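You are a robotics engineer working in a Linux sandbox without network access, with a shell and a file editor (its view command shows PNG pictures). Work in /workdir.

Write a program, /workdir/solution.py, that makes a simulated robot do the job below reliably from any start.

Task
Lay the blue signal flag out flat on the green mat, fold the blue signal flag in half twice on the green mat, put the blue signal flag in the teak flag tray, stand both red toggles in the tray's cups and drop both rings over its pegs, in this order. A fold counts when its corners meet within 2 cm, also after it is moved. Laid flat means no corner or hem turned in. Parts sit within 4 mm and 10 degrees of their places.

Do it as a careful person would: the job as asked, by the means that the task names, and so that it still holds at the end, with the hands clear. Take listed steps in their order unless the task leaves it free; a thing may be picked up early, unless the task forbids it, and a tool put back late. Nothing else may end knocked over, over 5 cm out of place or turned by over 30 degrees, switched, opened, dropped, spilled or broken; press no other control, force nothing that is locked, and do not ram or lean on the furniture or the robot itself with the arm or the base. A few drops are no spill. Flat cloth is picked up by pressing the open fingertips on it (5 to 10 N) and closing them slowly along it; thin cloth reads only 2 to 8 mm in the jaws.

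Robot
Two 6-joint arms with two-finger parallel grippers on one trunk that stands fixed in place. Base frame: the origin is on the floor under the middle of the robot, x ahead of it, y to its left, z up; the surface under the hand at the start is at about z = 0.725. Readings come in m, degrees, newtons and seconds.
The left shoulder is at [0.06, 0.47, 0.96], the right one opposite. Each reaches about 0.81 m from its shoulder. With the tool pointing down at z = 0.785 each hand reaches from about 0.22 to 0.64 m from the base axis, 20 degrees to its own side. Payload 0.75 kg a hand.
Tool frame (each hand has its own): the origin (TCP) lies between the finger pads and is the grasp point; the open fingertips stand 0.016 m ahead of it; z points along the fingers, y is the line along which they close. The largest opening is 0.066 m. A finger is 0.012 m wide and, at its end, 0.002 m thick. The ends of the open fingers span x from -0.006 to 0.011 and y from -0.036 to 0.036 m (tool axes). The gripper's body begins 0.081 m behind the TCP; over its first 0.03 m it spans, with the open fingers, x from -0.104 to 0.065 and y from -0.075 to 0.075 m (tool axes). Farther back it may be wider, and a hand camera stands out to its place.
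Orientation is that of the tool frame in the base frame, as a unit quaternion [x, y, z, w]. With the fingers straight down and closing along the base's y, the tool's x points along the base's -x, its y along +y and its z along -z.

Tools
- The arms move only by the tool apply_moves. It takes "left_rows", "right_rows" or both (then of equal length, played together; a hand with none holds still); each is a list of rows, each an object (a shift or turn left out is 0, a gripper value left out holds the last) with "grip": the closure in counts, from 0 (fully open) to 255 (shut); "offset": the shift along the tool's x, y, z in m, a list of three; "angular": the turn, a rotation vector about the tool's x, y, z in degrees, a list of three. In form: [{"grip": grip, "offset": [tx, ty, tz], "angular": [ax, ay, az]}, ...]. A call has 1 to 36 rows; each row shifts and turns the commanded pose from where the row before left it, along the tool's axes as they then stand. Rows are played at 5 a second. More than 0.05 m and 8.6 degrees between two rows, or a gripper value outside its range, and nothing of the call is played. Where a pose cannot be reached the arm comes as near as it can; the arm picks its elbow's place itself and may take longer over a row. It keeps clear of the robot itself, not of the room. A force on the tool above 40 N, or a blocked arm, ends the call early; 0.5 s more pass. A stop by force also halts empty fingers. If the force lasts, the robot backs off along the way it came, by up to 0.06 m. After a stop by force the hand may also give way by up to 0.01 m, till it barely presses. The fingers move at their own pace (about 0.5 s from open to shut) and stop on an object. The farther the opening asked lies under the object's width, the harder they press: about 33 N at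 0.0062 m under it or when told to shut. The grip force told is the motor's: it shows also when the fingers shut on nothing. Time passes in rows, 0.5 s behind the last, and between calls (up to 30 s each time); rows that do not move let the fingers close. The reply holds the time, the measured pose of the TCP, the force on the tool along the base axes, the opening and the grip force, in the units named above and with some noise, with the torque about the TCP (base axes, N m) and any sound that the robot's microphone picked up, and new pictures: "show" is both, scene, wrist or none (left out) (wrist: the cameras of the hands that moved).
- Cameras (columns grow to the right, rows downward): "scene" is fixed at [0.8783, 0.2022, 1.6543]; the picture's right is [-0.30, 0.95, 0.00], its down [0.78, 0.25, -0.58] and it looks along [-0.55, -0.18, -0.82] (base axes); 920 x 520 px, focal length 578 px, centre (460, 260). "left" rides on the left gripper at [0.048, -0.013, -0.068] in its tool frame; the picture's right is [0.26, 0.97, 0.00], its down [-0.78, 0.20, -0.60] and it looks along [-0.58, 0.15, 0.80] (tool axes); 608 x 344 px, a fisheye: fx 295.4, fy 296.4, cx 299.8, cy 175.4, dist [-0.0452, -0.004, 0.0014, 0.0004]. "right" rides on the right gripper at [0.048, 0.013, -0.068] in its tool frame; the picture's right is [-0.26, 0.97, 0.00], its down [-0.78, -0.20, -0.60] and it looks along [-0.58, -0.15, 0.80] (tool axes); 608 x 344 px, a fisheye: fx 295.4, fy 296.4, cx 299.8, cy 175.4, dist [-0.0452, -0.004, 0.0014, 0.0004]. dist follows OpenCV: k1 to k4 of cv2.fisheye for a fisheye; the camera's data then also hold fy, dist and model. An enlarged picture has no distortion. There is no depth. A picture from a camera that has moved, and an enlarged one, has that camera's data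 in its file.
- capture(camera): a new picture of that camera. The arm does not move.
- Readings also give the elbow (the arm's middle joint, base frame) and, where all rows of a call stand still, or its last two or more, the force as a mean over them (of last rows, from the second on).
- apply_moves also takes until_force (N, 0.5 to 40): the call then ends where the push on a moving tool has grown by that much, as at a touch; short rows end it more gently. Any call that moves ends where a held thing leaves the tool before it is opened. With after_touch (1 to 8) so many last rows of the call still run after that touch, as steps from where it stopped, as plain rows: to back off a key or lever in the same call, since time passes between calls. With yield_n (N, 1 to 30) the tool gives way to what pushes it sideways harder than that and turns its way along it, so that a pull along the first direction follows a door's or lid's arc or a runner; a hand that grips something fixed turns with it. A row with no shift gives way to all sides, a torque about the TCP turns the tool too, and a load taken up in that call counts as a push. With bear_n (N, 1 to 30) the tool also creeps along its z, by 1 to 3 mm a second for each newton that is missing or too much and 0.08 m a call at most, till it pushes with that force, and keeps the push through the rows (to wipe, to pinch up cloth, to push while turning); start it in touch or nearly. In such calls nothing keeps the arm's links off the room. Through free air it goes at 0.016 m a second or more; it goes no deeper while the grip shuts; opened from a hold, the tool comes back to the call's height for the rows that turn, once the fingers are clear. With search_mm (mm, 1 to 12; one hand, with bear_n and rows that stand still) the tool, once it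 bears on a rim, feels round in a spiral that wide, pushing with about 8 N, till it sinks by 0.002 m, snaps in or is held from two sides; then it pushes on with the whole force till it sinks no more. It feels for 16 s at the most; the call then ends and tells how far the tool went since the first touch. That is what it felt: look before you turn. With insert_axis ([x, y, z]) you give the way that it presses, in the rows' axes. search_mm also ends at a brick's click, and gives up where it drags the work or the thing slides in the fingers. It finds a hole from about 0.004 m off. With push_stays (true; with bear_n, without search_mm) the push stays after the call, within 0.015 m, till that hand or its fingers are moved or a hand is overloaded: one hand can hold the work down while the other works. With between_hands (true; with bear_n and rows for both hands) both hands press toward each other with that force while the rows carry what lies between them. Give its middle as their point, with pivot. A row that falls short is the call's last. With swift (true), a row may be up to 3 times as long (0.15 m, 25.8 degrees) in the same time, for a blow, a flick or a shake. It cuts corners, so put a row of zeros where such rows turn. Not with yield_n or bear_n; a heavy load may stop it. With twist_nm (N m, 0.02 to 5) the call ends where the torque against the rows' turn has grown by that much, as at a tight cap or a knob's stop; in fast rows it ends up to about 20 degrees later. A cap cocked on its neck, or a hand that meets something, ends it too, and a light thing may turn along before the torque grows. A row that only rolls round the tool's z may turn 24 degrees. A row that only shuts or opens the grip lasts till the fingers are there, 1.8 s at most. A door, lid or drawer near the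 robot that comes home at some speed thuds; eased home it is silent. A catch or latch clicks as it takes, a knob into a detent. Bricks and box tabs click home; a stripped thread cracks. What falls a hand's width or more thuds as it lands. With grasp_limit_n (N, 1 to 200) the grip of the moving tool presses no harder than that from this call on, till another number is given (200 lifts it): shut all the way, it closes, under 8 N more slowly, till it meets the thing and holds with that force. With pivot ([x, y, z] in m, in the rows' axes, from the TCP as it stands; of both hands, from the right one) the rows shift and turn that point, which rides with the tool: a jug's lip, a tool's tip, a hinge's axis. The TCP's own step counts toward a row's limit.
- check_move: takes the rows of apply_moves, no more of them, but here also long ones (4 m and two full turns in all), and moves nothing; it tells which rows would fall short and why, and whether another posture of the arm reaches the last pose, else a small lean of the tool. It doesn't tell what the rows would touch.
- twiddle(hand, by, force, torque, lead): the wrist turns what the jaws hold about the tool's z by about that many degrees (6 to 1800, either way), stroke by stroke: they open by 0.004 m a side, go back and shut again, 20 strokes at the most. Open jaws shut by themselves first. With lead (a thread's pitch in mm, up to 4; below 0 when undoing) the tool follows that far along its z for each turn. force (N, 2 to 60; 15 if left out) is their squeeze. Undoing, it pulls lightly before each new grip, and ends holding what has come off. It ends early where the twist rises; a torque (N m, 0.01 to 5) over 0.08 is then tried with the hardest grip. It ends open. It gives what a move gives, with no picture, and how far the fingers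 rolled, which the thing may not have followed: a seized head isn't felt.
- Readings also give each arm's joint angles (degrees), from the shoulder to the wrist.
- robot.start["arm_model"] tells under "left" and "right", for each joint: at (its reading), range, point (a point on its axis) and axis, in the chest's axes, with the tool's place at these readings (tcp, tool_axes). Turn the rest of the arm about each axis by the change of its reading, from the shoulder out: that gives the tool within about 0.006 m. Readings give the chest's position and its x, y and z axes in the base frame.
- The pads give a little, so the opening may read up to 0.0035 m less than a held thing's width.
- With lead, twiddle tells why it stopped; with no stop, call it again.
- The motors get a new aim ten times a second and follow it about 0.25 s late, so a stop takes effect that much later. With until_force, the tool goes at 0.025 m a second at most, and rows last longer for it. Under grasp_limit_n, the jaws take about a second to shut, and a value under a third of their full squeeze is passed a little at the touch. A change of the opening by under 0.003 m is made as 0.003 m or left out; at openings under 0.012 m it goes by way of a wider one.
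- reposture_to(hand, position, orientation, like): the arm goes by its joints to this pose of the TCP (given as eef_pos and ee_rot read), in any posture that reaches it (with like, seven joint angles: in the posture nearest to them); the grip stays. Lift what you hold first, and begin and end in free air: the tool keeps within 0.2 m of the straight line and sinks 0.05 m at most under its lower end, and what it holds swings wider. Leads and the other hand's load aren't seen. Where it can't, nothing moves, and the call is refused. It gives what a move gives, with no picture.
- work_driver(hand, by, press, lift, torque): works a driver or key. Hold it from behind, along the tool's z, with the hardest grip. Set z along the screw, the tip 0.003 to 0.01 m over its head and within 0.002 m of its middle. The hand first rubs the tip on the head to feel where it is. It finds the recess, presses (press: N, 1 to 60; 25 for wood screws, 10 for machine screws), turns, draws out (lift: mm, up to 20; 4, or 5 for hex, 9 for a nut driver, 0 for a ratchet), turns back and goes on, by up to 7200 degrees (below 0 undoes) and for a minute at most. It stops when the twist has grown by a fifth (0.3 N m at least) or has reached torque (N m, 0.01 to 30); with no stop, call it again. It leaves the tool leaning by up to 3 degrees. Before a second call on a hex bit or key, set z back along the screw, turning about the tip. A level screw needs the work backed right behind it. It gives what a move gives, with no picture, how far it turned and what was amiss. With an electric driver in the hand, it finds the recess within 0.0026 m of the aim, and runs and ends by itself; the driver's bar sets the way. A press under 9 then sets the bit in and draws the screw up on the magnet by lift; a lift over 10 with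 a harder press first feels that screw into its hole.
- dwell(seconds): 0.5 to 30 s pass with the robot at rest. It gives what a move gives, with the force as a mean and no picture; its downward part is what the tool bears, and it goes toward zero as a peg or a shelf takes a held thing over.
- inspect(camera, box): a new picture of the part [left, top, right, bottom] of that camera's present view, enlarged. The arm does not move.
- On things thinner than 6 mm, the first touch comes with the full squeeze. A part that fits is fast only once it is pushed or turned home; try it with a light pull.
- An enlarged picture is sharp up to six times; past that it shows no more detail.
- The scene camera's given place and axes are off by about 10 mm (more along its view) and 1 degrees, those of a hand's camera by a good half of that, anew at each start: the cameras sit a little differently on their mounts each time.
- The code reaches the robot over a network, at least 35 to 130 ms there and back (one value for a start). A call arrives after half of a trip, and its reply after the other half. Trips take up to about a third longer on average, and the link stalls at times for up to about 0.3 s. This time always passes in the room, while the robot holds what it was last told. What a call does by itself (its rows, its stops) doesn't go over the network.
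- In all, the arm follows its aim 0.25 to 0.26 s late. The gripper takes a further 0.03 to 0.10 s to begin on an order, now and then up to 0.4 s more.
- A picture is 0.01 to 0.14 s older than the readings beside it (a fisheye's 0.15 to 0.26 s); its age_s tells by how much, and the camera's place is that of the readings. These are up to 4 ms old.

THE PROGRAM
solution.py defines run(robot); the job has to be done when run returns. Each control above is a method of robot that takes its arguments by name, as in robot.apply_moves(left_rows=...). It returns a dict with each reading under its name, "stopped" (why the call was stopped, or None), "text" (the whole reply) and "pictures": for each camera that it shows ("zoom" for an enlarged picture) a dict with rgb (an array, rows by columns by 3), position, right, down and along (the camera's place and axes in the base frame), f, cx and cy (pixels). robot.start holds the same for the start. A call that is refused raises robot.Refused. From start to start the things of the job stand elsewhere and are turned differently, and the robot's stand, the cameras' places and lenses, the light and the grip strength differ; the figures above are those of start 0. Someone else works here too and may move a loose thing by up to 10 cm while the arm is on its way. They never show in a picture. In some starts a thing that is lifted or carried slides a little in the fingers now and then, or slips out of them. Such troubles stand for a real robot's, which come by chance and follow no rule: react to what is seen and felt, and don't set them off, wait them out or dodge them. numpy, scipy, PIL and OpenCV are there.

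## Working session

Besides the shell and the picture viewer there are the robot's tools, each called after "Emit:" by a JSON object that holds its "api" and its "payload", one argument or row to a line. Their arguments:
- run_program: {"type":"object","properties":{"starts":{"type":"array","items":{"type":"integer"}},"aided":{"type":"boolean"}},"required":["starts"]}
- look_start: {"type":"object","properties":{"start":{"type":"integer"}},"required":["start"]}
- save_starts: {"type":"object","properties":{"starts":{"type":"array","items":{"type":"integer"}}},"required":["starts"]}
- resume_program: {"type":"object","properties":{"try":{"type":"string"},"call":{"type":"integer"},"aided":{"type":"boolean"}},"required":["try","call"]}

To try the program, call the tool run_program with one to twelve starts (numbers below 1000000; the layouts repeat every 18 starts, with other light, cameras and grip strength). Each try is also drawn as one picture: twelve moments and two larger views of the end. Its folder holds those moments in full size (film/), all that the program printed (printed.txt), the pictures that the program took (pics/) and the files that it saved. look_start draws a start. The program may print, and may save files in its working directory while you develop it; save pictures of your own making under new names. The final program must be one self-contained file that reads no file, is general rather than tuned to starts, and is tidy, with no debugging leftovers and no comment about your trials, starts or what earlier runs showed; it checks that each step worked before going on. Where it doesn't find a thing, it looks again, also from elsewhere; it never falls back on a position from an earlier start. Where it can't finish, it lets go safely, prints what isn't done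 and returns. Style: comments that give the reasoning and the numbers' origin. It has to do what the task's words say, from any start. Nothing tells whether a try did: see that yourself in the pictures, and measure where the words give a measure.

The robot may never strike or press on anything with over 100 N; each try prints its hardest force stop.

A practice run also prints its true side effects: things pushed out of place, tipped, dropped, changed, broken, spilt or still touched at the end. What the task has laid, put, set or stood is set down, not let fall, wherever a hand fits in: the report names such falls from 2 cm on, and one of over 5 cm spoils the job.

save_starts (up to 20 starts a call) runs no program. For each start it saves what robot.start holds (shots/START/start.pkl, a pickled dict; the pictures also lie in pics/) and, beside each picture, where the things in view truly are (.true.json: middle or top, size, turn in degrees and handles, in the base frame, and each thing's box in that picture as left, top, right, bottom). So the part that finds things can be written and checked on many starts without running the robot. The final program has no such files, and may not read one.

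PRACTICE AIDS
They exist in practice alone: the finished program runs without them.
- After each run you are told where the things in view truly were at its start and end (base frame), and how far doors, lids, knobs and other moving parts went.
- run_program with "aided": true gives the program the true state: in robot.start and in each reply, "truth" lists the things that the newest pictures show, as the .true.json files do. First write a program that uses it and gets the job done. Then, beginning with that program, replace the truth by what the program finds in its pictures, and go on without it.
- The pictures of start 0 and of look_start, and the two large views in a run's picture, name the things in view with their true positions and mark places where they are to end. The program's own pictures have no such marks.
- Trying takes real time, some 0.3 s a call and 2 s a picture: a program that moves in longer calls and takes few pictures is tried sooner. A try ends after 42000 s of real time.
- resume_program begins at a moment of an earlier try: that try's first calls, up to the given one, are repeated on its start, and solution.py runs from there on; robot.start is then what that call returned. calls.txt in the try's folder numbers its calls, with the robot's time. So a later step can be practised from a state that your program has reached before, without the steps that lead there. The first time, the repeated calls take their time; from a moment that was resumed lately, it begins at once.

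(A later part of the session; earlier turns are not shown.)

Emit:
{"api": "run_program", "payload": {
  "starts": [216,217,218,219,220,221,222,223,224,228,230,232],
  "aided": true
}}

```text
start 216: the program ran to its end; ended at 138 s after 97 calls; force stops 0; side effects: none; picture: runs/030_start216/film.png
truly, at the start (base frame, m): blue signal flag middle [0.416, 0.02, 0.732], its own corners [[0.277, 0.141, 0.725], [0.268, -0.113, 0.736], [0.568, -0.105, 0.725], [0.572, 0.09, 0.727]], 63% lying open; green mat top [0.415, 0.005, 0.725], turned -90.0 degrees; teak flag tray inside top [0.408, -0.359, 0.731], turned -66.0 degrees; teak flag tray middle [0.385, -0.369, 0.741], turned -66.0 degrees; flag toggle middle [0.268, 0.445, 0.747], turned 27.0 degrees; halyard ring middle [0.282, 0.4, 0.735], turned -65.0 degrees; flag toggle middle [0.329, 0.341, 0.756], turned -42.0 degrees; halyard ring middle [0.374, 0.336, 0.737], turned -177.0 degrees; toggle board middle [0.314, 0.325, 0.733], turned -98.0 degrees
truly, at the end (base frame, m): blue signal flag middle [0.436, -0.437, 0.737], its own corners [[0.413, -0.256, 0.754], [0.537, -0.536, 0.727], [0.533, -0.54, 0.725], [0.409, -0.259, 0.752]], 41% lying open; green mat top [0.415, 0.005, 0.725], turned -90.0 degrees; teak flag tray inside top [0.423, -0.381, 0.731], turned -66.0 degrees; teak flag tray middle [0.4, -0.391, 0.741], turned -66.0 degrees; flag toggle middle [0.268, 0.445, 0.747], turned 27.0 degrees; halyard ring middle [0.282, 0.4, 0.735], turned -65.0 degrees; flag toggle middle [0.329, 0.341, 0.756], turned -42.0 degrees; halyard ring middle [0.374, 0.336, 0.737], turned -177.0 degrees; toggle board middle [0.314, 0.325, 0.733], turned -98.0 degrees
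TROUBLE the folded flag is not where it was laid

start 217: the program ran to its end; ended at 209 s after 136 calls; force stops 0; side effects: none; picture: runs/030_start217/film.png
truly, at the start (base frame, m): blue signal flag middle [0.466, -0.03, 0.732], its own corners [[0.327, 0.091, 0.725], [0.318, -0.163, 0.736], [0.618, -0.155, 0.725], [0.622, 0.04, 0.727]], 63% lying open; green mat top [0.465, -0.045, 0.725], turned -90.0 degrees; teak flag tray inside top [0.512, -0.373, 0.731], turned -96.0 degrees; teak flag tray middle [0.487, -0.371, 0.741], turned -96.0 degrees; flag toggle middle [0.302, 0.32, 0.734], turned 84.0 degrees; halyard ring middle [0.382, 0.382, 0.728], turned -20.0 degrees; flag toggle middle [0.498, 0.3, 0.734], turned -92.0 degrees; halyard ring middle [0.351, 0.215, 0.737], turned 100.0 degrees; toggle board middle [0.394, 0.277, 0.733], turned -94.0 degrees
truly, at the end (base frame, m): blue signal flag middle [0.515, -0.42, 0.737], its own corners [[0.546, -0.316, 0.733], [0.557, -0.374, 0.74], [0.543, -0.363, 0.739], [0.556, -0.328, 0.743]], 21% lying open; green mat top [0.465, -0.045, 0.725], turned -90.0 degrees; teak flag tray inside top [0.51, -0.403, 0.731], turned -96.0 degrees; teak flag tray middle [0.485, -0.401, 0.741], turned -96.0 degrees; flag toggle middle [0.302, 0.32, 0.734], turned 84.0 degrees; halyard ring middle [0.382, 0.382, 0.728], turned -20.0 degrees; flag toggle middle [0.498, 0.3, 0.734], turned -92.0 degrees; halyard ring middle [0.351, 0.215, 0.737], turned 100.0 degrees; toggle board middle [0.394, 0.277, 0.733], turned -94.0 degrees

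start 218: the program ran to its end; ended at 47 s after 37 calls; force stops 0; side effects: signal flag is still touched; picture: runs/030_start218/film.png
truly, at the start (base frame, m): blue signal flag middle [0.416, 0.07, 0.732], its own corners [[0.277, 0.191, 0.725], [0.268, -0.063, 0.736], [0.568, -0.055, 0.725], [0.572, 0.14, 0.727]], 63% lying open; green mat top [0.415, 0.055, 0.725], turned -90.0 degrees; teak flag tray inside top [0.47, -0.278, 0.731], turned -106.0 degrees; teak flag tray middle [0.446, -0.271, 0.741], turned -106.0 degrees; flag toggle middle [0.272, 0.475, 0.747], turned -56.0 degrees; halyard ring middle [0.261, 0.421, 0.728], turned -168.0 degrees; flag toggle middle [0.381, 0.326, 0.756], turned -105.0 degrees; halyard ring middle [0.289, 0.363, 0.737], turned -153.0 degrees; toggle board middle [0.35, 0.385, 0.733], turned -90.0 degrees
truly, at the end (base frame, m): blue signal flag middle [0.42, 0.021, 0.728], its own corners [[0.293, 0.212, 0.725], [0.288, -0.163, 0.738], [0.545, -0.172, 0.725], [0.554, 0.202, 0.739]], 90% lying open; green mat top [0.415, 0.055, 0.725], turned -90.0 degrees; teak flag tray inside top [0.467, -0.393, 0.731], turned -106.0 degrees; teak flag tray middle [0.443, -0.386, 0.741], turned -106.0 degrees; flag toggle middle [0.272, 0.475, 0.747], turned -56.0 degrees; halyard ring middle [0.261, 0.421, 0.728], turned -168.0 degrees; flag toggle middle [0.381, 0.326, 0.756], turned -105.0 degrees; halyard ring middle [0.289, 0.363, 0.737], turned -153.0 degrees; toggle board middle [0.35, 0.385, 0.733], turned -90.0 degrees
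TROUBLE no pinch

start 219: the program ran to its end; ended at 141 s after 107 calls; force stops 0; side effects: none; picture: runs/030_start219/film.png
truly, at the start (base frame, m): blue signal flag middle [0.416, -0.03, 0.732], its own corners [[0.277, 0.091, 0.725], [0.268, -0.163, 0.736], [0.568, -0.155, 0.725], [0.572, 0.04, 0.727]], 63% lying open; green mat top [0.415, -0.045, 0.725], turned -90.0 degrees; teak flag tray inside top [0.394, -0.436, 0.731], turned -101.0 degrees; teak flag tray middle [0.369, -0.431, 0.741], turned -101.0 degrees; flag toggle middle [0.297, 0.31, 0.734], turned -86.0 degrees; halyard ring middle [0.353, 0.386, 0.728], turned -95.0 degrees; flag toggle middle [0.429, 0.309, 0.756], turned 125.0 degrees; halyard ring middle [0.327, 0.241, 0.737], turned 90.0 degrees; toggle board middle [0.389, 0.27, 0.733], turned -91.0 degrees
truly, at the end (base frame, m): blue signal flag middle [0.325, -0.051, 0.73], its own corners [[0.374, 0.143, 0.727], [0.362, -0.219, 0.726], [0.391, -0.192, 0.725], [0.381, 0.134, 0.736]], 43% lying open; green mat top [0.415, -0.045, 0.725], turned -90.0 degrees; teak flag tray inside top [0.43, -0.435, 0.731], turned -101.0 degrees; teak flag tray middle [0.405, -0.431, 0.741], turned -101.0 degrees; flag toggle middle [0.297, 0.31, 0.734], turned -86.0 degrees; halyard ring middle [0.353, 0.386, 0.728], turned -95.0 degrees; flag toggle middle [0.429, 0.309, 0.756], turned 125.0 degrees; halyard ring middle [0.327, 0.241, 0.737], turned 90.0 degrees; toggle board middle [0.389, 0.27, 0.733], turned -91.0 degrees
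TROUBLE no end

start 220: the program ran to its end; ended at 49 s after 37 calls; force stops 0; side effects: signal flag is still touched; picture: runs/030_start220/film.png
truly, at the start (base frame, m): blue signal flag middle [0.416, -0.03, 0.732], its own corners [[0.277, 0.091, 0.725], [0.268, -0.163, 0.736], [0.568, -0.155, 0.725], [0.572, 0.04, 0.727]], 63% lying open; green mat top [0.415, -0.045, 0.725], turned -90.0 degrees; teak flag tray inside top [0.422, -0.342, 0.731], turned -88.0 degrees; teak flag tray middle [0.397, -0.343, 0.741], turned -88.0 degrees; flag toggle middle [0.364, 0.338, 0.756], turned -177.0 degrees; halyard ring middle [0.373, 0.386, 0.728], turned -152.0 degrees; flag toggle middle [0.33, 0.276, 0.756], turned 63.0 degrees; halyard ring middle [0.31, 0.213, 0.737], turned 137.0 degrees; toggle board middle [0.345, 0.278, 0.733], turned -84.0 degrees
truly, at the end (base frame, m): blue signal flag middle [0.413, -0.012, 0.727], its own corners [[0.285, 0.177, 0.725], [0.289, -0.199, 0.736], [0.54, -0.201, 0.725], [0.539, 0.174, 0.739]], 85% lying open; green mat top [0.415, -0.045, 0.725], turned -90.0 degrees; teak flag tray inside top [0.42, -0.39, 0.731], turned -89.0 degrees; teak flag tray middle [0.395, -0.391, 0.741], turned -89.0 degrees; flag toggle middle [0.364, 0.338, 0.756], turned -177.0 degrees; halyard ring middle [0.373, 0.386, 0.728], turned -152.0 degrees; flag toggle middle [0.33, 0.276, 0.756], turned 63.0 degrees; halyard ring middle [0.31, 0.213, 0.737], turned 137.0 degrees; toggle board middle [0.345, 0.278, 0.733], turned -84.0 degrees
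TROUBLE no pinch

start 221: the program ran to its end; ended at 164 s after 105 calls; force stops 0; side effects: signal flag is still touched; picture: runs/030_start221/film.png
truly, at the start (base frame, m): blue signal flag middle [0.416, -0.03, 0.732], its own corners [[0.277, 0.091, 0.725], [0.268, -0.163, 0.736], [0.568, -0.155, 0.725], [0.572, 0.04, 0.727]], 63% lying open; green mat top [0.415, -0.045, 0.725], turned -90.0 degrees; teak flag tray inside top [0.41, -0.312, 0.731], turned -85.0 degrees; teak flag tray middle [0.385, -0.314, 0.741], turned -85.0 degrees; flag toggle middle [0.276, 0.396, 0.747], turned 141.0 degrees; halyard ring middle [0.334, 0.378, 0.728], turned -102.0 degrees; flag toggle middle [0.368, 0.281, 0.756], turned 175.0 degrees; halyard ring middle [0.416, 0.356, 0.734], turned -18.0 degrees; toggle board middle [0.35, 0.285, 0.733], turned -90.0 degrees
truly, at the end (base frame, m): blue signal flag middle [0.331, -0.095, 0.73], its own corners [[0.335, -0.011, 0.726], [0.35, -0.018, 0.735], [0.334, 0.012, 0.73], [0.339, -0.009, 0.727]], 21% lying open; green mat top [0.415, -0.045, 0.725], turned -90.0 degrees; teak flag tray inside top [0.416, -0.385, 0.731], turned -86.0 degrees; teak flag tray middle [0.391, -0.386, 0.741], turned -86.0 degrees; flag toggle middle [0.276, 0.396, 0.747], turned 141.0 degrees; halyard ring middle [0.334, 0.378, 0.728], turned -102.0 degrees; flag toggle middle [0.368, 0.281, 0.756], turned 175.0 degrees; halyard ring middle [0.416, 0.356, 0.734], turned -18.0 degrees; toggle board middle [0.35, 0.285, 0.733], turned -90.0 degrees
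TROUBLE the folded flag does not come up

start 222: the program ran to its end; ended at 44 s after 35 calls; force stops 0; side effects: signal flag is still touched; picture: runs/030_start222/film.png
truly, at the start (base frame, m): blue signal flag middle [0.416, -0.03, 0.732], its own corners [[0.277, 0.091, 0.725], [0.268, -0.163, 0.736], [0.568, -0.155, 0.725], [0.572, 0.04, 0.727]], 63% lying open; green mat top [0.415, -0.045, 0.725], turned -90.0 degrees; teak flag tray inside top [0.438, -0.355, 0.731], turned -107.0 degrees; teak flag tray middle [0.414, -0.348, 0.741], turned -107.0 degrees; flag toggle middle [0.255, 0.336, 0.734], turned 96.0 degrees; halyard ring middle [0.384, 0.367, 0.728], turned 154.0 degrees; flag toggle middle [0.446, 0.286, 0.734], turned 96.0 degrees; halyard ring middle [0.39, 0.223, 0.737], turned 133.0 degrees; toggle board middle [0.35, 0.285, 0.733], turned -90.0 degrees
truly, at the end (base frame, m): blue signal flag middle [0.421, -0.009, 0.727], its own corners [[0.295, 0.18, 0.725], [0.295, -0.196, 0.735], [0.553, -0.196, 0.725], [0.537, 0.177, 0.742]], 85% lying open; green mat top [0.415, -0.045, 0.725], turned -90.0 degrees; teak flag tray inside top [0.438, -0.434, 0.731], turned -108.0 degrees; teak flag tray middle [0.414, -0.426, 0.741], turned -108.0 degrees; flag toggle middle [0.255, 0.336, 0.734], turned 96.0 degrees; halyard ring middle [0.384, 0.367, 0.728], turned 154.0 degrees; flag toggle middle [0.446, 0.286, 0.734], turned 96.0 degrees; halyard ring middle [0.39, 0.223, 0.737], turned 133.0 degrees; toggle board middle [0.35, 0.285, 0.733], turned -90.0 degrees
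TROUBLE no pinch

start 223: the program ran to its end; ended at 205 s after 135 calls; force stops 0; side effects: signal flag is still touched; picture: runs/030_start223/film.png
truly, at the start (base frame, m): blue signal flag middle [0.416, 0.07, 0.733], its own corners [[0.277, 0.192, 0.725], [0.267, -0.061, 0.735], [0.565, -0.05, 0.743], [0.572, 0.14, 0.727]], 62% lying open; green mat top [0.415, 0.055, 0.725], turned -90.0 degrees; teak flag tray inside top [0.468, -0.207, 0.731], turned -70.0 degrees; teak flag tray middle [0.445, -0.216, 0.741], turned -70.0 degrees; flag toggle middle [0.323, 0.516, 0.747], turned -12.0 degrees; halyard ring middle [0.268, 0.481, 0.728], turned -68.0 degrees; flag toggle middle [0.355, 0.326, 0.756], turned 142.0 degrees; halyard ring middle [0.403, 0.383, 0.737], turned -159.0 degrees; toggle board middle [0.352, 0.358, 0.733], turned -88.0 degrees
truly, at the end (base frame, m): blue signal flag middle [0.347, -0.049, 0.732], its own corners [[0.349, 0.049, 0.725], [0.344, 0.041, 0.736], [0.35, 0.047, 0.73], [0.339, 0.043, 0.726]], 21% lying open; green mat top [0.415, 0.055, 0.725], turned -90.0 degrees; teak flag tray inside top [0.474, -0.334, 0.731], turned -70.0 degrees; teak flag tray middle [0.451, -0.343, 0.741], turned -70.0 degrees; flag toggle middle [0.323, 0.516, 0.747], turned -12.0 degrees; halyard ring middle [0.268, 0.481, 0.728], turned -68.0 degrees; flag toggle middle [0.355, 0.326, 0.756], turned 142.0 degrees; halyard ring middle [0.403, 0.383, 0.737], turned -159.0 degrees; toggle board middle [0.352, 0.358, 0.733], turned -88.0 degrees
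TROUBLE the folded flag does not come up

start 224: the program ran to its end; ended at 51 s after 39 calls; force stops 0; side effects: signal flag is still touched; picture: runs/030_start224/film.png
truly, at the start (base frame, m): blue signal flag middle [0.416, -0.03, 0.732], its own corners [[0.277, 0.091, 0.725], [0.268, -0.163, 0.736], [0.568, -0.155, 0.725], [0.572, 0.04, 0.727]], 63% lying open; green mat top [0.415, -0.045, 0.725], turned -90.0 degrees; teak flag tray inside top [0.459, -0.347, 0.731], turned -100.0 degrees; teak flag tray middle [0.434, -0.343, 0.741], turned -100.0 degrees; flag toggle middle [0.34, 0.346, 0.756], turned -167.0 degrees; halyard ring middle [0.254, 0.368, 0.728], turned -29.0 degrees; flag toggle middle [0.36, 0.224, 0.756], turned -50.0 degrees; halyard ring middle [0.286, 0.218, 0.735], turned -90.0 degrees; toggle board middle [0.35, 0.285, 0.733], turned -90.0 degrees
truly, at the end (base frame, m): blue signal flag middle [0.413, -0.01, 0.728], its own corners [[0.276, 0.177, 0.725], [0.287, -0.198, 0.739], [0.545, -0.198, 0.725], [0.542, 0.177, 0.739]], 91% lying open; green mat top [0.415, -0.045, 0.725], turned -90.0 degrees; teak flag tray inside top [0.457, -0.414, 0.731], turned -100.0 degrees; teak flag tray middle [0.432, -0.409, 0.741], turned -100.0 degrees; flag toggle middle [0.34, 0.346, 0.756], turned -167.0 degrees; halyard ring middle [0.254, 0.368, 0.728], turned -29.0 degrees; flag toggle middle [0.36, 0.224, 0.756], turned -50.0 degrees; halyard ring middle [0.286, 0.218, 0.735], turned -90.0 degrees; toggle board middle [0.35, 0.285, 0.733], turned -90.0 degrees
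TROUBLE no pinch

start 228: the program ran to its end; ended at 176 s after 128 calls; force stops 0; side effects: none; picture: runs/030_start228/film.png
truly, at the start (base frame, m): blue signal flag middle [0.416, 0.12, 0.732], its own corners [[0.277, 0.241, 0.725], [0.268, -0.013, 0.736], [0.568, -0.005, 0.725], [0.572, 0.19, 0.727]], 63% lying open; green mat top [0.415, 0.105, 0.725], turned -90.0 degrees; teak flag tray inside top [0.432, -0.278, 0.731], turned -93.0 degrees; teak flag tray middle [0.407, -0.277, 0.741], turned -93.0 degrees; flag toggle middle [0.259, 0.498, 0.747], turned 37.0 degrees; halyard ring middle [0.362, 0.527, 0.728], turned -75.0 degrees; flag toggle middle [0.326, 0.372, 0.756], turned 173.0 degrees; halyard ring middle [0.32, 0.439, 0.737], turned 144.0 degrees; toggle board middle [0.35, 0.435, 0.733], turned -90.0 degrees
truly, at the end (base frame, m): blue signal flag middle [0.305, 0.051, 0.729], its own corners [[0.365, 0.24, 0.728], [0.339, -0.119, 0.729], [0.339, -0.112, 0.734], [0.362, 0.234, 0.737]], 42% lying open; green mat top [0.415, 0.105, 0.725], turned -90.0 degrees; teak flag tray inside top [0.426, -0.312, 0.731], turned -92.0 degrees; teak flag tray middle [0.401, -0.311, 0.741], turned -92.0 degrees; flag toggle middle [0.259, 0.498, 0.747], turned 37.0 degrees; halyard ring middle [0.362, 0.527, 0.728], turned -75.0 degrees; flag toggle middle [0.326, 0.372, 0.756], turned 173.0 degrees; halyard ring middle [0.32, 0.439, 0.737], turned 144.0 degrees; toggle board middle [0.35, 0.435, 0.733], turned -90.0 degrees
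TROUBLE no end

start 230: the program ran to its end; ended at 48 s after 36 calls; force stops 0; side effects: signal flag is still touched; picture: runs/030_start230/film.png
truly, at the start (base frame, m): blue signal flag middle [0.466, -0.08, 0.732], its own corners [[0.327, 0.041, 0.725], [0.318, -0.213, 0.736], [0.618, -0.205, 0.725], [0.622, -0.01, 0.727]], 63% lying open; green mat top [0.465, -0.095, 0.725], turned -90.0 degrees; teak flag tray inside top [0.493, -0.411, 0.731], turned -72.0 degrees; teak flag tray middle [0.469, -0.418, 0.741], turned -72.0 degrees; flag toggle middle [0.437, 0.36, 0.747], turned -60.0 degrees; halyard ring middle [0.351, 0.316, 0.728], turned 21.0 degrees; flag toggle middle [0.305, 0.219, 0.734], turned 82.0 degrees; halyard ring middle [0.39, 0.246, 0.741], turned 167.0 degrees; toggle board middle [0.4, 0.235, 0.733], turned -90.0 degrees
truly, at the end (base frame, m): blue signal flag middle [0.431, -0.06, 0.726], its own corners [[0.307, 0.129, 0.725], [0.309, -0.245, 0.738], [0.558, -0.248, 0.725], [0.549, 0.127, 0.739]], 85% lying open; green mat top [0.465, -0.095, 0.725], turned -90.0 degrees; teak flag tray inside top [0.49, -0.418, 0.731], turned -73.0 degrees; teak flag tray middle [0.466, -0.425, 0.741], turned -73.0 degrees; flag toggle middle [0.437, 0.36, 0.747], turned -60.0 degrees; halyard ring middle [0.351, 0.316, 0.728], turned 21.0 degrees; flag toggle middle [0.305, 0.219, 0.734], turned 82.0 degrees; halyard ring middle [0.39, 0.246, 0.741], turned 167.0 degrees; toggle board middle [0.4, 0.235, 0.733], turned -90.0 degrees
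TROUBLE no pinch

start 232: the program ran to its end; ended at 152 s after 110 calls; force stops 0; side effects: none; picture: runs/030_start232/film.png
truly, at the start (base frame, m): blue signal flag middle [0.416, 0.12, 0.732], its own corners [[0.277, 0.241, 0.725], [0.268, -0.013, 0.736], [0.568, -0.005, 0.725], [0.572, 0.19, 0.727]], 63% lying open; green mat top [0.415, 0.105, 0.725], turned -90.0 degrees; teak flag tray inside top [0.39, -0.242, 0.731], turned -84.0 degrees; teak flag tray middle [0.365, -0.245, 0.741], turned -84.0 degrees; flag toggle middle [0.323, 0.539, 0.747], turned 119.0 degrees; halyard ring middle [0.299, 0.465, 0.742], turned 133.0 degrees; flag toggle middle [0.326, 0.34, 0.734], turned 2.0 degrees; halyard ring middle [0.318, 0.403, 0.744], turned -90.0 degrees; toggle board middle [0.35, 0.435, 0.733], turned -90.0 degrees
truly, at the end (base frame, m): blue signal flag middle [0.31, 0.042, 0.731], its own corners [[0.356, 0.235, 0.727], [0.339, -0.13, 0.727], [0.355, -0.113, 0.735], [0.374, 0.225, 0.736]], 44% lying open; green mat top [0.415, 0.105, 0.725], turned -90.0 degrees; teak flag tray inside top [0.41, -0.305, 0.731], turned -84.0 degrees; teak flag tray middle [0.385, -0.308, 0.741], turned -84.0 degrees; flag toggle middle [0.323, 0.539, 0.747], turned 119.0 degrees; halyard ring middle [0.299, 0.465, 0.742], turned 133.0 degrees; flag toggle middle [0.326, 0.34, 0.734], turned 2.0 degrees; halyard ring middle [0.318, 0.403, 0.744], turned -90.0 degrees; toggle board middle [0.35, 0.435, 0.733], turned -90.0 degrees
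TROUBLE no end
```

```bash
cd /workdir && for s in 216 217 218 219 220 221 222 223 224 228 230 232; do echo "== $s"; grep -E '^(mode|PINCH|P |GRIP|   V tent|TROUBLE|S FOLD2|S PAT|S TRAY|   station)' runs/030_start$s/log.txt | cut -c1-210; done
```

```text
== 216
mode open1=0.032 f1=8.0 bias=0.003 run=0.118 span=0.06 first=-0.003 inset=0.012 end=0.008 wide=0.034 tilt=30 h2=0.012 brush=0 carry=0.055
   station 0.135 [3, 127, 0, 180]
PINCH l w1.8 aim [1, -1, 0] d [132, 127] r w1.8 aim [-1, -6, 0] d [133, 120]
P fling   t55 L short/in/z [7, 5] [2, 11] R [1, 0] [0, 1] at [422, 190] [420, -190] 0.45 0.752
P drawn   t56 L short/in/z [4, 5] [3, 13] R [1, -1] [0, 0] at [366, 190] [371, -189] 0.44 0.744
P free    t59 L short/in/z [3, 9] [3, 11] R [1, -1] [0, 1] at [370, 188] [370, -190] 0.45 0.74
P FOLD1   t61 L short/in/z [3, 9] [3, 11] R [1, -1] [0, 1] at [370, 188] [370, -190] 0.45 0.74
P tent    t74 L short/in/z [2, 9] [2, 11] R [9, -1] [1, 1] at [364, 180] [356, -192] 0.44 0.744
P tentfr  t78 L short/in/z [2, 9] [2, 11] R [9, -1] [1, 2] at [364, 180] [358, -193] 0.44 0.743
   V tent 24 [53, -13, 11, 63]
GRIP ok 0
S FOLD2    t124 C [[418,-255,29],[542,-535,2],[538,-539,0],[414,-258,27]] d03 5 d12 6 MAX 310 open 0.41 top 0.759 
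S PAT      t134 C [[418,-255,29],[542,-535,2],[538,-539,0],[414,-258,27]] d03 5 d12 6 MAX 310 open 0.41 top 0.759 
TROUBLE the folded flag is not where it was laid
== 217
mode open1=0.044 f1=8.0 bias=0.003 run=0.118 span=0.06 first=-0.003 inset=0.012 end=0.016 wide=0 tilt=30 h2=0.012 brush=1 carry=0.055
   station 0.135 [2, 126, 0, 181]
PINCH l w2.0 aim [0, 7, 1] d [118, 111] r w2.0 aim [-3, -3, 0] d [119, 109]
P fling   t54 L short/in/z [-5, 5] [3, 12] R [-18, -15] [0, 0] at [405, 178] [389, -185] 0.4 0.754
P drawn   t56 L short/in/z [-5, 7] [3, 16] R [-18, -15] [0, 0] at [357, 178] [340, -186] 0.41 0.745
P free    t58 L short/in/z [-5, 8] [3, 15] R [-18, -15] [0, 0] at [358, 177] [340, -187] 0.42 0.744
P FOLD1   t60 L short/in/z [-5, 8] [3, 16] R [-18, -15] [0, 0] at [358, 177] [340, -187] 0.42 0.744
P tent    t72 L short/in/z [-5, 9] [3, 17] R [11, -15] [0, 1] at [354, 176] [347, -182] 0.4 0.745
P tentfr  t77 L short/in/z [-6, 9] [3, 16] R [5, -18] [0, 2] at [353, 174] [345, -183] 0.41 0.744
   V tent 28 [18, 4, 6, 1]
GRIP FAILED 0
P back    t97 L short/in/z [-7, 10] [3, 15] R [-2, 10] [0, 3] at [356, 165] [346, -193] 0.41 0.745
P tent    t117 L short/in/z [-7, 11] [3, 15] R [-2, 15] [0, 0] at [357, 158] [325, -191] 0.38 0.749
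P tentfr  t121 L short/in/z [-7, 13] [3, 17] R [5, 13] [0, 5] at [358, 157] [332, -195] 0.39 0.75
   V tent 29 [30, -18, 6, 13]
GRIP ok 1
S FOLD2    t171 C [[342,-21,3],[356,-71,7],[340,-62,10],[349,-29,12]] d03 14 d12 19 MAX 52 open 0.23 top 0.765 
S PAT      t184 C [[340,-22,3],[351,-73,9],[337,-64,8],[347,-30,12]] d03 14 d12 17 MAX 53 open 0.23 top 0.753 
S TRAY     t209 r[431,-376,182]w66.1 C [[542,-315,8],[553,-373,15],[539,-362,14],[552,-327,18]] d03 19 d12 18 MAX 59 open 0.21 top 0.768 
== 218
mode open1=0.032 f1=8.0 bias=0.003 run=0.118 span=0.05 first=-0.003 inset=0.012 end=0.008 wide=0.024 tilt=30 h2=0.012 brush=0 carry=0.055
   station 0.135 [1, 128, -1, 181]
PINCH l w1.8 aim [-1, 2, 1] d [127, 134] r w0.0 aim [-1, 1, 2] d [136, 121]
TROUBLE no pinch
== 219
mode open1=0.044 f1=8.0 bias=0.003 run=0.09 span=0.05 first=0.004 inset=0.012 end=0.008 wide=0.034 tilt=30 h2=0.012 brush=1 carry=0.055
   station 0.135 [4, 129, -1, 181]
PINCH l w1.9 aim [0, 0, 0] d [125, 118] r w1.9 aim [-2, -3, 1] d [126, 113]
P fling   t50 L short/in/z [0, 4] [3, 12] R [-4, 0] [0, 0] at [419, 178] [416, -201] 0.45 0.755
P drawn   t51 L short/in/z [-2, 4] [3, 11] R [-5, 0] [0, 1] at [369, 178] [366, -202] 0.45 0.749
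P free    t56 L short/in/z [-2, 5] [3, 11] R [-5, 0] [0, 0] at [370, 178] [366, -202] 0.47 0.746
P FOLD1   t58 L short/in/z [-2, 5] [3, 11] R [-5, 0] [0, 0] at [370, 178] [366, -202] 0.47 0.746
P tent    t70 L short/in/z [-3, 6] [3, 11] R [-17, -1] [0, 0] at [364, 164] [347, -201] 0.45 0.75
P tentfr  t73 L short/in/z [-4, 6] [3, 11] R [-20, -2] [0, 0] at [364, 163] [345, -202] 0.45 0.745
   V tent 27 [86, -20, 21, 16]
GRIP FAILED 0
P back    t94 L short/in/z [-4, 7] [2, 11] R [-22, 31] [1, 0] at [368, 149] [347, -216] 0.44 0.745
P tent    t115 L short/in/z [-5, 7] [2, 11] R [-26, 22] [1, 0] at [362, 151] [354, -212] 0.44 0.745
P tentfr  t119 L short/in/z [-5, 7] [2, 11] R [-26, 24] [1, 0] at [362, 151] [355, -213] 0.44 0.745
   V tent 17 [83, -16, 13, 8]
GRIP FAILED 1
P back    t140 L short/in/z [-7, 9] [2, 11] R [-29, 27] [1, 0] at [365, 143] [353, -219] 0.43 0.746
TROUBLE no end
== 220
mode open1=0.032 f1=8.0 bias=0.003 run=0.09 span=0.06 first=0.004 inset=0.012 end=0.016 wide=0 tilt=30 h2=0.02 brush=0 carry=0.055
   station 0.135 [2, 126, -1, 182]
PINCH l w3.7 aim [-2, 1, 1] d [127, 127] r w0.0 aim [-1, -4, 1] d [126, 125]
TROUBLE no pinch
== 221
mode open1=0.044 f1=8.0 bias=0.003 run=0.09 span=0.06 first=0.004 inset=0.012 end=0.008 wide=0.024 tilt=30 h2=0.02 brush=1 carry=0.055
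   station 0.135 [4, 125, 0, 180]
PINCH l w1.7 aim [1, 4, 1] d [126, 112] r w1.7 aim [-1, -1, 1] d [121, 109]
P fling   t55 L short/in/z [-1, 4] [3, 12] R [-6, 1] [0, 0] at [414, 171] [399, -208] 0.4 0.755
P drawn   t56 L short/in/z [-4, 5] [2, 14] R [-5, 0] [0, 0] at [359, 175] [358, -204] 0.41 0.745
P free    t60 L short/in/z [-4, 5] [3, 14] R [-6, 1] [0, 0] at [361, 174] [358, -204] 0.41 0.742
P FOLD1   t62 L short/in/z [-4, 5] [3, 14] R [-6, 1] [0, 0] at [361, 174] [358, -204] 0.41 0.742
P tent    t76 L short/in/z [-5, 6] [3, 14] R [-9, 0] [0, 0] at [359, 170] [335, -198] 0.39 0.747
P tentfr  t80 L short/in/z [-5, 6] [2, 14] R [-8, 0] [0, 1] at [359, 170] [341, -200] 0.39 0.744
   V tent 34 [14, 13, 9, 4]
GRIP ok 0
S FOLD2    t132 C [[354,8,1],[363,1,13],[350,31,2],[357,9,3]] d03 4 d12 34 MAX 34 open 0.22 top 0.752 
S PAT      t145 C [[353,6,0],[365,-4,10],[351,27,5],[357,8,2]] d03 5 d12 34 MAX 34 open 0.22 top 0.749 
TROUBLE the folded flag does not come up
== 222
mode open1=0.032 f1=11.0 bias=0.003 run=0.118 span=0.05 first=-0.003 inset=0.012 end=0.008 wide=0.034 tilt=30 h2=0.02 brush=0 carry=0.055
   station 0.135 [3, 128, -1, 182]
PINCH l w1.1 aim [-1, 1, 1] d [127, 115] r w0.0 aim [1, 0, 2] d [131, 127]
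TROUBLE no pinch
== 223
mode open1=0.044 f1=11.0 bias=0.003 run=0.118 span=0.05 first=-0.003 inset=0.012 end=0.016 wide=0 tilt=30 h2=0.02 brush=1 carry=0.055
   station 0.135 [4, 127, -1, 183]
PINCH l w1.6 aim [-1, 2, 0] d [132, 115] r w1.8 aim [-2, -1, 1] d [131, 121]
P fling   t51 L short/in/z [7, 4] [3, 12] R [1, -2] [0, 0] at [425, 204] [421, -171] 0.44 0.758
P drawn   t53 L short/in/z [9, 5] [2, 13] R [9, -6] [0, 0] at [378, 207] [382, -166] 0.45 0.75
P free    t65 L short/in/z [8, 5] [3, 12] R [8, -5] [0, 0] at [378, 206] [382, -166] 0.49 0.741
P FOLD1   t67 L short/in/z [8, 5] [3, 12] R [8, -5] [0, 0] at [378, 206] [382, -166] 0.49 0.741
P tent    t80 L short/in/z [8, 6] [3, 13] R [13, -8] [0, 0] at [374, 207] [375, -159] 0.48 0.742
P tentfr  t84 L short/in/z [8, 6] [3, 13] R [-3, -10] [0, 0] at [374, 207] [378, -158] 0.48 0.741
   V tent 22 [-2, 16, 6, 3]
GRIP FAILED 0
P back    t106 L short/in/z [8, 5] [2, 12] R [-5, 14] [0, 1] at [383, 191] [377, -174] 0.49 0.741
P tent    t125 L short/in/z [8, 6] [3, 12] R [-6, 13] [0, 17] at [380, 197] [373, -159] 0.47 0.755
P tentfr  t128 L short/in/z [8, 6] [3, 12] R [-7, 12] [0, 12] at [380, 197] [376, -159] 0.47 0.75
   V tent 19 [53, -14, 17, 19]
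GRIP ok 1
S FOLD2    t180 C [[392,57,0],[389,54,12],[396,56,5],[382,54,1]] d03 10 d12 10 MAX 15 open 0.26 top 0.75 
S PAT      t192 C [[393,54,0],[388,49,11],[395,51,5],[382,51,1]] d03 11 d12 9 MAX 14 open 0.26 top 0.75 
TROUBLE the folded flag does not come up
== 224
mode open1=0.032 f1=11.0 bias=0.003 run=0.118 span=0.06 first=-0.003 inset=0.012 end=0.008 wide=0.024 tilt=30 h2=0.012 brush=0 carry=0.055
   station 0.135 [3, 128, -1, 181]
PINCH l w2.5 aim [-3, 1, 0] d [136, 130] r w0.0 aim [-2, 1, 3] d [137, 121]
TROUBLE no pinch
== 228
mode open1=0.044 f1=11.0 bias=0.003 run=0.09 span=0.06 first=0.004 inset=0.012 end=0.008 wide=0.034 tilt=30 h2=0.012 brush=1 carry=0.055
   station 0.135 [3, 130, -1, 183]
   station -0.07 [-7, 8, -4, 15]
PINCH l w1.8 aim [-2, 0, 0] d [127, 118] r w1.8 aim [-1, 0, 1] d [124, 115]
P fling   t77 L short/in/z [5, 5] [3, 12] R [-1, 2] [0, 0] at [419, 261] [410, -118] 0.42 0.754
P drawn   t78 L short/in/z [4, 5] [3, 12] R [0, 1] [0, 1] at [368, 262] [364, -117] 0.43 0.745
P free    t83 L short/in/z [5, 5] [2, 12] R [0, 2] [0, 1] at [368, 262] [365, -117] 0.45 0.742
P FOLD1   t85 L short/in/z [5, 5] [2, 12] R [0, 2] [0, 1] at [368, 262] [365, -117] 0.45 0.741
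P tent    t100 L short/in/z [4, 5] [3, 12] R [-1, 2] [0, 0] at [362, 249] [349, -119] 0.43 0.75
P tentfr  t104 L short/in/z [4, 5] [3, 12] R [0, 1] [0, 0] at [362, 249] [350, -122] 0.44 0.745
   V tent 37 [63, -14, 13, 58]
GRIP FAILED 0
P back    t127 L short/in/z [5, 5] [3, 12] R [-7, 12] [0, 14] at [364, 250] [345, -112] 0.43 0.745
P tent    t150 L short/in/z [4, 6] [3, 12] R [3, -7] [0, 3] at [361, 250] [345, -102] 0.41 0.751
P tentfr  t154 L short/in/z [4, 6] [3, 12] R [0, -2] [0, 3] at [361, 250] [340, -109] 0.41 0.75
   V tent 23 [22, 1, 18, 17]
GRIP FAILED 1
P back    t176 L short/in/z [3, 6] [3, 12] R [0, 7] [4, 9] at [363, 243] [337, -116] 0.42 0.744
TROUBLE no end
== 230
mode open1=0.032 f1=11.0 bias=0.003 run=0.09 span=0.05 first=0.004 inset=0.012 end=0.016 wide=0 tilt=30 h2=0.012 brush=0 carry=0.055
   station 0.135 [1, 125, 0, 182]
PINCH l w1.3 aim [-2, 6, 0] d [124, 118] r w0.0 aim [-1, -3, 0] d [127, 122]
TROUBLE no pinch
== 232
mode open1=0.044 f1=11.0 bias=0.003 run=0.09 span=0.05 first=0.004 inset=0.012 end=0.008 wide=0.024 tilt=30 h2=0.012 brush=1 carry=0.055
   station 0.135 [2, 128, 0, 181]
PINCH l w2.7 aim [-2, 1, 0] d [113, 132] r w1.9 aim [0, 2, 1] d [127, 114]
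P fling   t52 L short/in/z [-11, 8] [4, 12] R [-8, -4] [0, 0] at [418, 262] [409, -117] 0.47 0.757
P drawn   t54 L short/in/z [-13, 8] [4, 12] R [-7, -4] [0, 0] at [369, 262] [360, -118] 0.46 0.749
P free    t61 L short/in/z [-13, 8] [2, 12] R [-8, -3] [0, 0] at [369, 261] [360, -119] 0.48 0.746
P FOLD1   t63 L short/in/z [-13, 8] [2, 12] R [-8, -3] [0, 0] at [369, 261] [360, -119] 0.48 0.746
P tent    t79 L short/in/z [-13, 7] [2, 12] R [-6, -3] [0, 0] at [361, 248] [349, -121] 0.45 0.744
P tentfr  t83 L short/in/z [-13, 7] [2, 12] R [-9, -5] [0, 0] at [361, 248] [348, -121] 0.46 0.745
   V tent 28 [35, -13, 14, 25]
GRIP FAILED 0
P back    t106 L short/in/z [-17, 10] [2, 12] R [-17, -6] [0, 10] at [363, 244] [349, -126] 0.46 0.747
P tent    t126 L short/in/z [-19, 10] [2, 11] R [-9, -5] [5, 8] at [359, 243] [339, -116] 0.44 0.755
P tentfr  t130 L short/in/z [-19, 10] [2, 11] R [-10, -3] [4, 7] at [359, 243] [343, -120] 0.45 0.75
   V tent 14 [17, 4, 17, 5]
GRIP FAILED 1
P back    t152 L short/in/z [-18, 10] [2, 11] R [-16, 17] [2, 10] at [360, 239] [343, -126] 0.44 0.75
TROUBLE no end
```

```bash
cd /workdir && ls runs | sed 's/_start.*//' | sort | uniq -c | tr '\n' ' '; ls runs/030_start228/*.jpg | xargs -n1 basename | tr '\n' ' '; cat dev/mont.py; cd runs; python3 ../dev/mont.py 4 400 030_start{228,232,219,221}/s*_layerszr.jpg $(for s in 228 232 219 221; do ls 030_start$s/s*_tentr.jpg | head -1; done) $(for s in 228 232 219 221; do ls 030_start$s/s*_tentseer.jpg | head -1; done) $(for s in 228 232 219 221; do ls 030_start$s/s*_2beforer.jpg | head -1; done) $(for s in 228 232 219 221; do ls 030_start$s/s*_2inr.jpg | head -1; done)
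```

```text
      1 002       4 003       6 004       1 005      12 006      12 007       3 008      12 009      12 010      12 011      12 012      12 013      12 014      12 015      12 016      12 017       1 018       1 019      12 020      12 021       1 022       1 023       1 024       1 025       1 026      12 027      12 029      12 030 s01_trayr.jpg s02_trayr.jpg s03_trayr.jpg s04_sidesl.jpg s05_sidesr.jpg s06_sidesl.jpg s07_sidesr.jpg s08_sidesl.jpg s09_sidesr.jpg s10_layersl.jpg s11_layerszl.jpg s12_layersr.jpg s13_layerszr.jpg s14_tentr.jpg s15_tentseer.jpg s16_2beforer.jpg s17_2inr.jpg s18_2shutr.jpg s19_2upr.jpg s20_tentr.jpg s21_tentseer.jpg s22_2beforer.jpg s23_2inr.jpg s24_2shutr.jpg s25_2upr.jpg import sys, cv2, numpy as np
def mont(ims, cols=2, w=None, out='/workdir/dev/m.png', labels=None):
    ims=[cv2.imread(i) if isinstance(i,str) else i for i in ims]
    w=w or max(i.shape[1] for i in ims)
    ims=[cv2.resize(i,(w,int(i.shape[0]*w/i.shape[1])),interpolation=cv2.INTER_AREA if w<i.shape[1] else cv2.INTER_CUBIC) for i in ims]
    if labels:
        for i,l in zip(ims,labels): cv2.putText(i,str(l),(4,16),0,0.5,(0,0,0),3); cv2.putText(i,str(l),(4,16),0,0.5,(0,255,255),1)
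    rows=[]
    for k in range(0,len(ims),cols):
        r=ims[k:k+cols]; h=max(i.shape[0] for i in r)
        r=[np.pad(i,((0,h-i.shape[0]),(0,0),(0,0))) for i in r]
        r+= [np.zeros_like(r[0])]*(cols-len(r))
        rows.append(np.hstack(r))
    cv2.imwrite(out,np.vstack(rows))
if __name__=='__main__':
    import os
    mont(sys.argv[3:],int(sys.argv[1]),int(sys.argv[2]),labels=[os.path.basename(a)[:-4] for a in sys.argv[3:]])
```

View /workdir/dev/m.png

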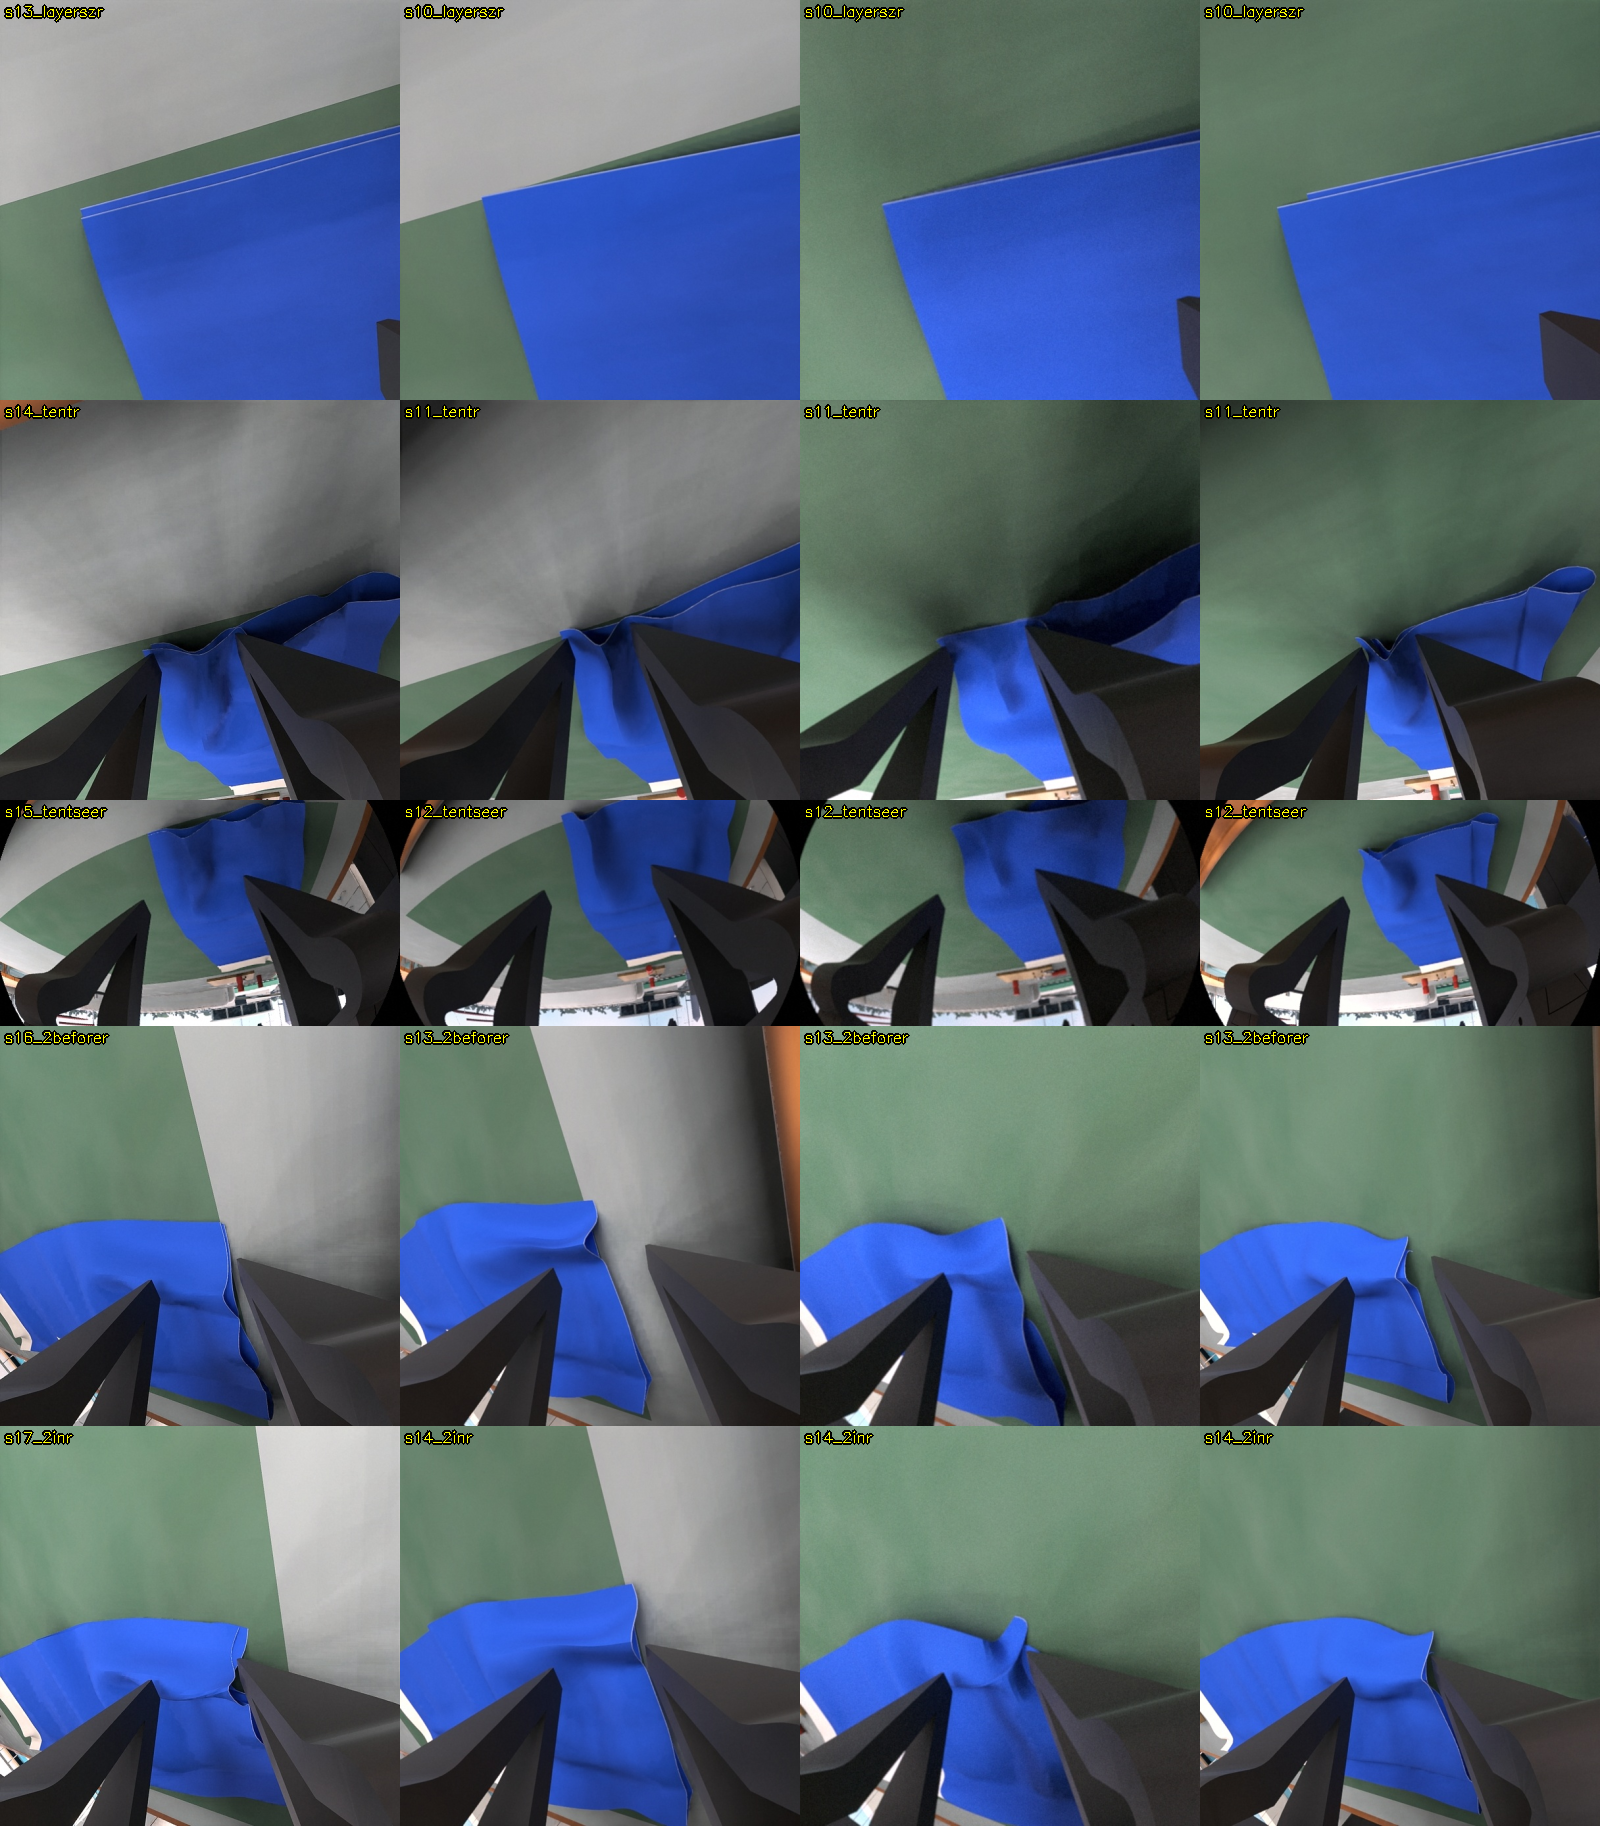

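```bash
cd /workdir && ls -lt dev/x1*.py dev/x9.py dev/y*.py | awk '{print $6,$7,$8,$9}' | tr '\n' ';'; echo; for r in 012 013 014 015 016 017 020 021; do d=$(ls -d runs/${r}_* | head -1); echo "== $r $(stat -c %y $d/log.txt | cut -c9-16)"; grep -h -i -E '^mode' runs/${r}_*/log.txt | head -3 | cut -c1-200; grep -E '^S ' $d/log.txt | awk '{print $2}' | tr '\n' ' '; echo; done; grep -h -E '^S hang' runs/030_*/log.txt | cut -c1-220
```

```text
Dec 29 08:06 dev/y3.py;Dec 29 07:25 dev/y2.py;Dec 29 06:29 dev/y1.py;Dec 29 05:36 dev/x18.py;Dec 29 05:07 dev/x17.py;Dec 29 04:34 dev/x16.py;Dec 29 03:46 dev/x15.py;Dec 29 02:59 dev/x14.py;Dec 29 02:00 dev/x13.py;Dec 29 00:29 dev/x12.py;Dec 28 23:54 dev/x11.py;Dec 28 23:03 dev/x10.py;Dec 28 22:04 dev/x9.py;Dec 28 17:54 dev/x1.py;
== 012 28 22:55

== 013 28 23:29
mode B 1 1 cw 0.122 0 fr
mode B 1 2 ccw 0.108 0 nr
mode B 2 1 ccw 0.122 1 nr

== 014 29 00:16
mode sweep 15 20 10 f
mode sweep 15 20 18 f
mode high 15 -20 10 c

== 015 29 01:00
mode -10 35 35 1 open
mode 10 45 35 0.85 open
mode 10 45 60 1 brush

== 016 29 02:44
mode 18 25 10 10 0.4 8 0
mode 22 35 0 14 0.4 8 0
mode 22 35 10 10 0.7 20 1

== 017 29 03:28
mode 32 20 0.1 air | 40 40 0.1 press
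mode 26 20 0.23 slide | 40 50 0.1 slide
mode 40 15 0.1 air | 32 30 0.23 slide

== 020 29 04:12
mode (25, 8, 0.5, 10, 6, 'A', 0) (28, 8, 1.2, 10, 8, 'A')
mode (25, 25, 0.8, 10, 20, 'B', 0) (28, 16, 1.2, 0, 20, 'C')
mode (25, 8, 0.8, 0, 20, 'C', 0) (22, 16, 1.8, 0, 8, 'A')

== 021 29 05:00
mode (30, 35, 0, 15, 12) (28, 35, 0, 22, 12, 1.2, 20)
mode (28, 15, 0, 12, 12) (28, 35, 1, 22, 12, 0.8, 20)
mode (28, 15, 1, 20, 12) (28, 45, 0, 22, 25, 0.8, 0)

S hang     t53 l[551,169,162]w1.8 r[554,-171,167]w1.8 C [[539,180,31],[527,-179,38],[555,-194,43],[579,161,50]] d03 48 d12 32 MAX 375 open 0.11 top 0.903 
S hang     t53 l[546,157,158]w2.0 r[547,-183,157]w2.0 C [[539,172,43],[529,-185,42],[569,-203,47],[585,155,50]] d03 50 d12 44 MAX 376 open 0.13 top 0.894 
S hang     t48 l[517,159,155]w1.9 r[517,-180,154]w1.9 C [[501,174,30],[497,-184,31],[575,-197,48],[543,158,37]] d03 45 d12 81 MAX 379 open 0.18 top 0.892 
S hang     t53 l[518,162,158]w1.7 r[517,-184,154]w1.7 C [[493,172,45],[504,-185,37],[538,-197,45],[542,155,46]] d03 52 d12 37 MAX 372 open 0.11 top 0.893 
S hang     t50 l[546,186,159]w1.6 r[547,-148,156]w1.8 C [[527,199,29],[529,-153,23],[568,-168,37],[582,190,45]] d03 58 d12 44 MAX 369 open 0.16 top 0.898 
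S hang     t75 l[519,244,159]w1.8 r[518,-93,160]w1.8 C [[503,257,33],[496,-103,38],[538,-114,41],[547,245,42]] d03 46 d12 44 MAX 373 open 0.11 top 0.898 
S hang     t50 l[521,245,160]w1.9 r[518,-94,158]w1.9 C [[508,264,41],[492,-99,35],[530,-116,37],[552,243,36]] d03 49 d12 42 MAX 381 open 0.13 top 0.898 
```

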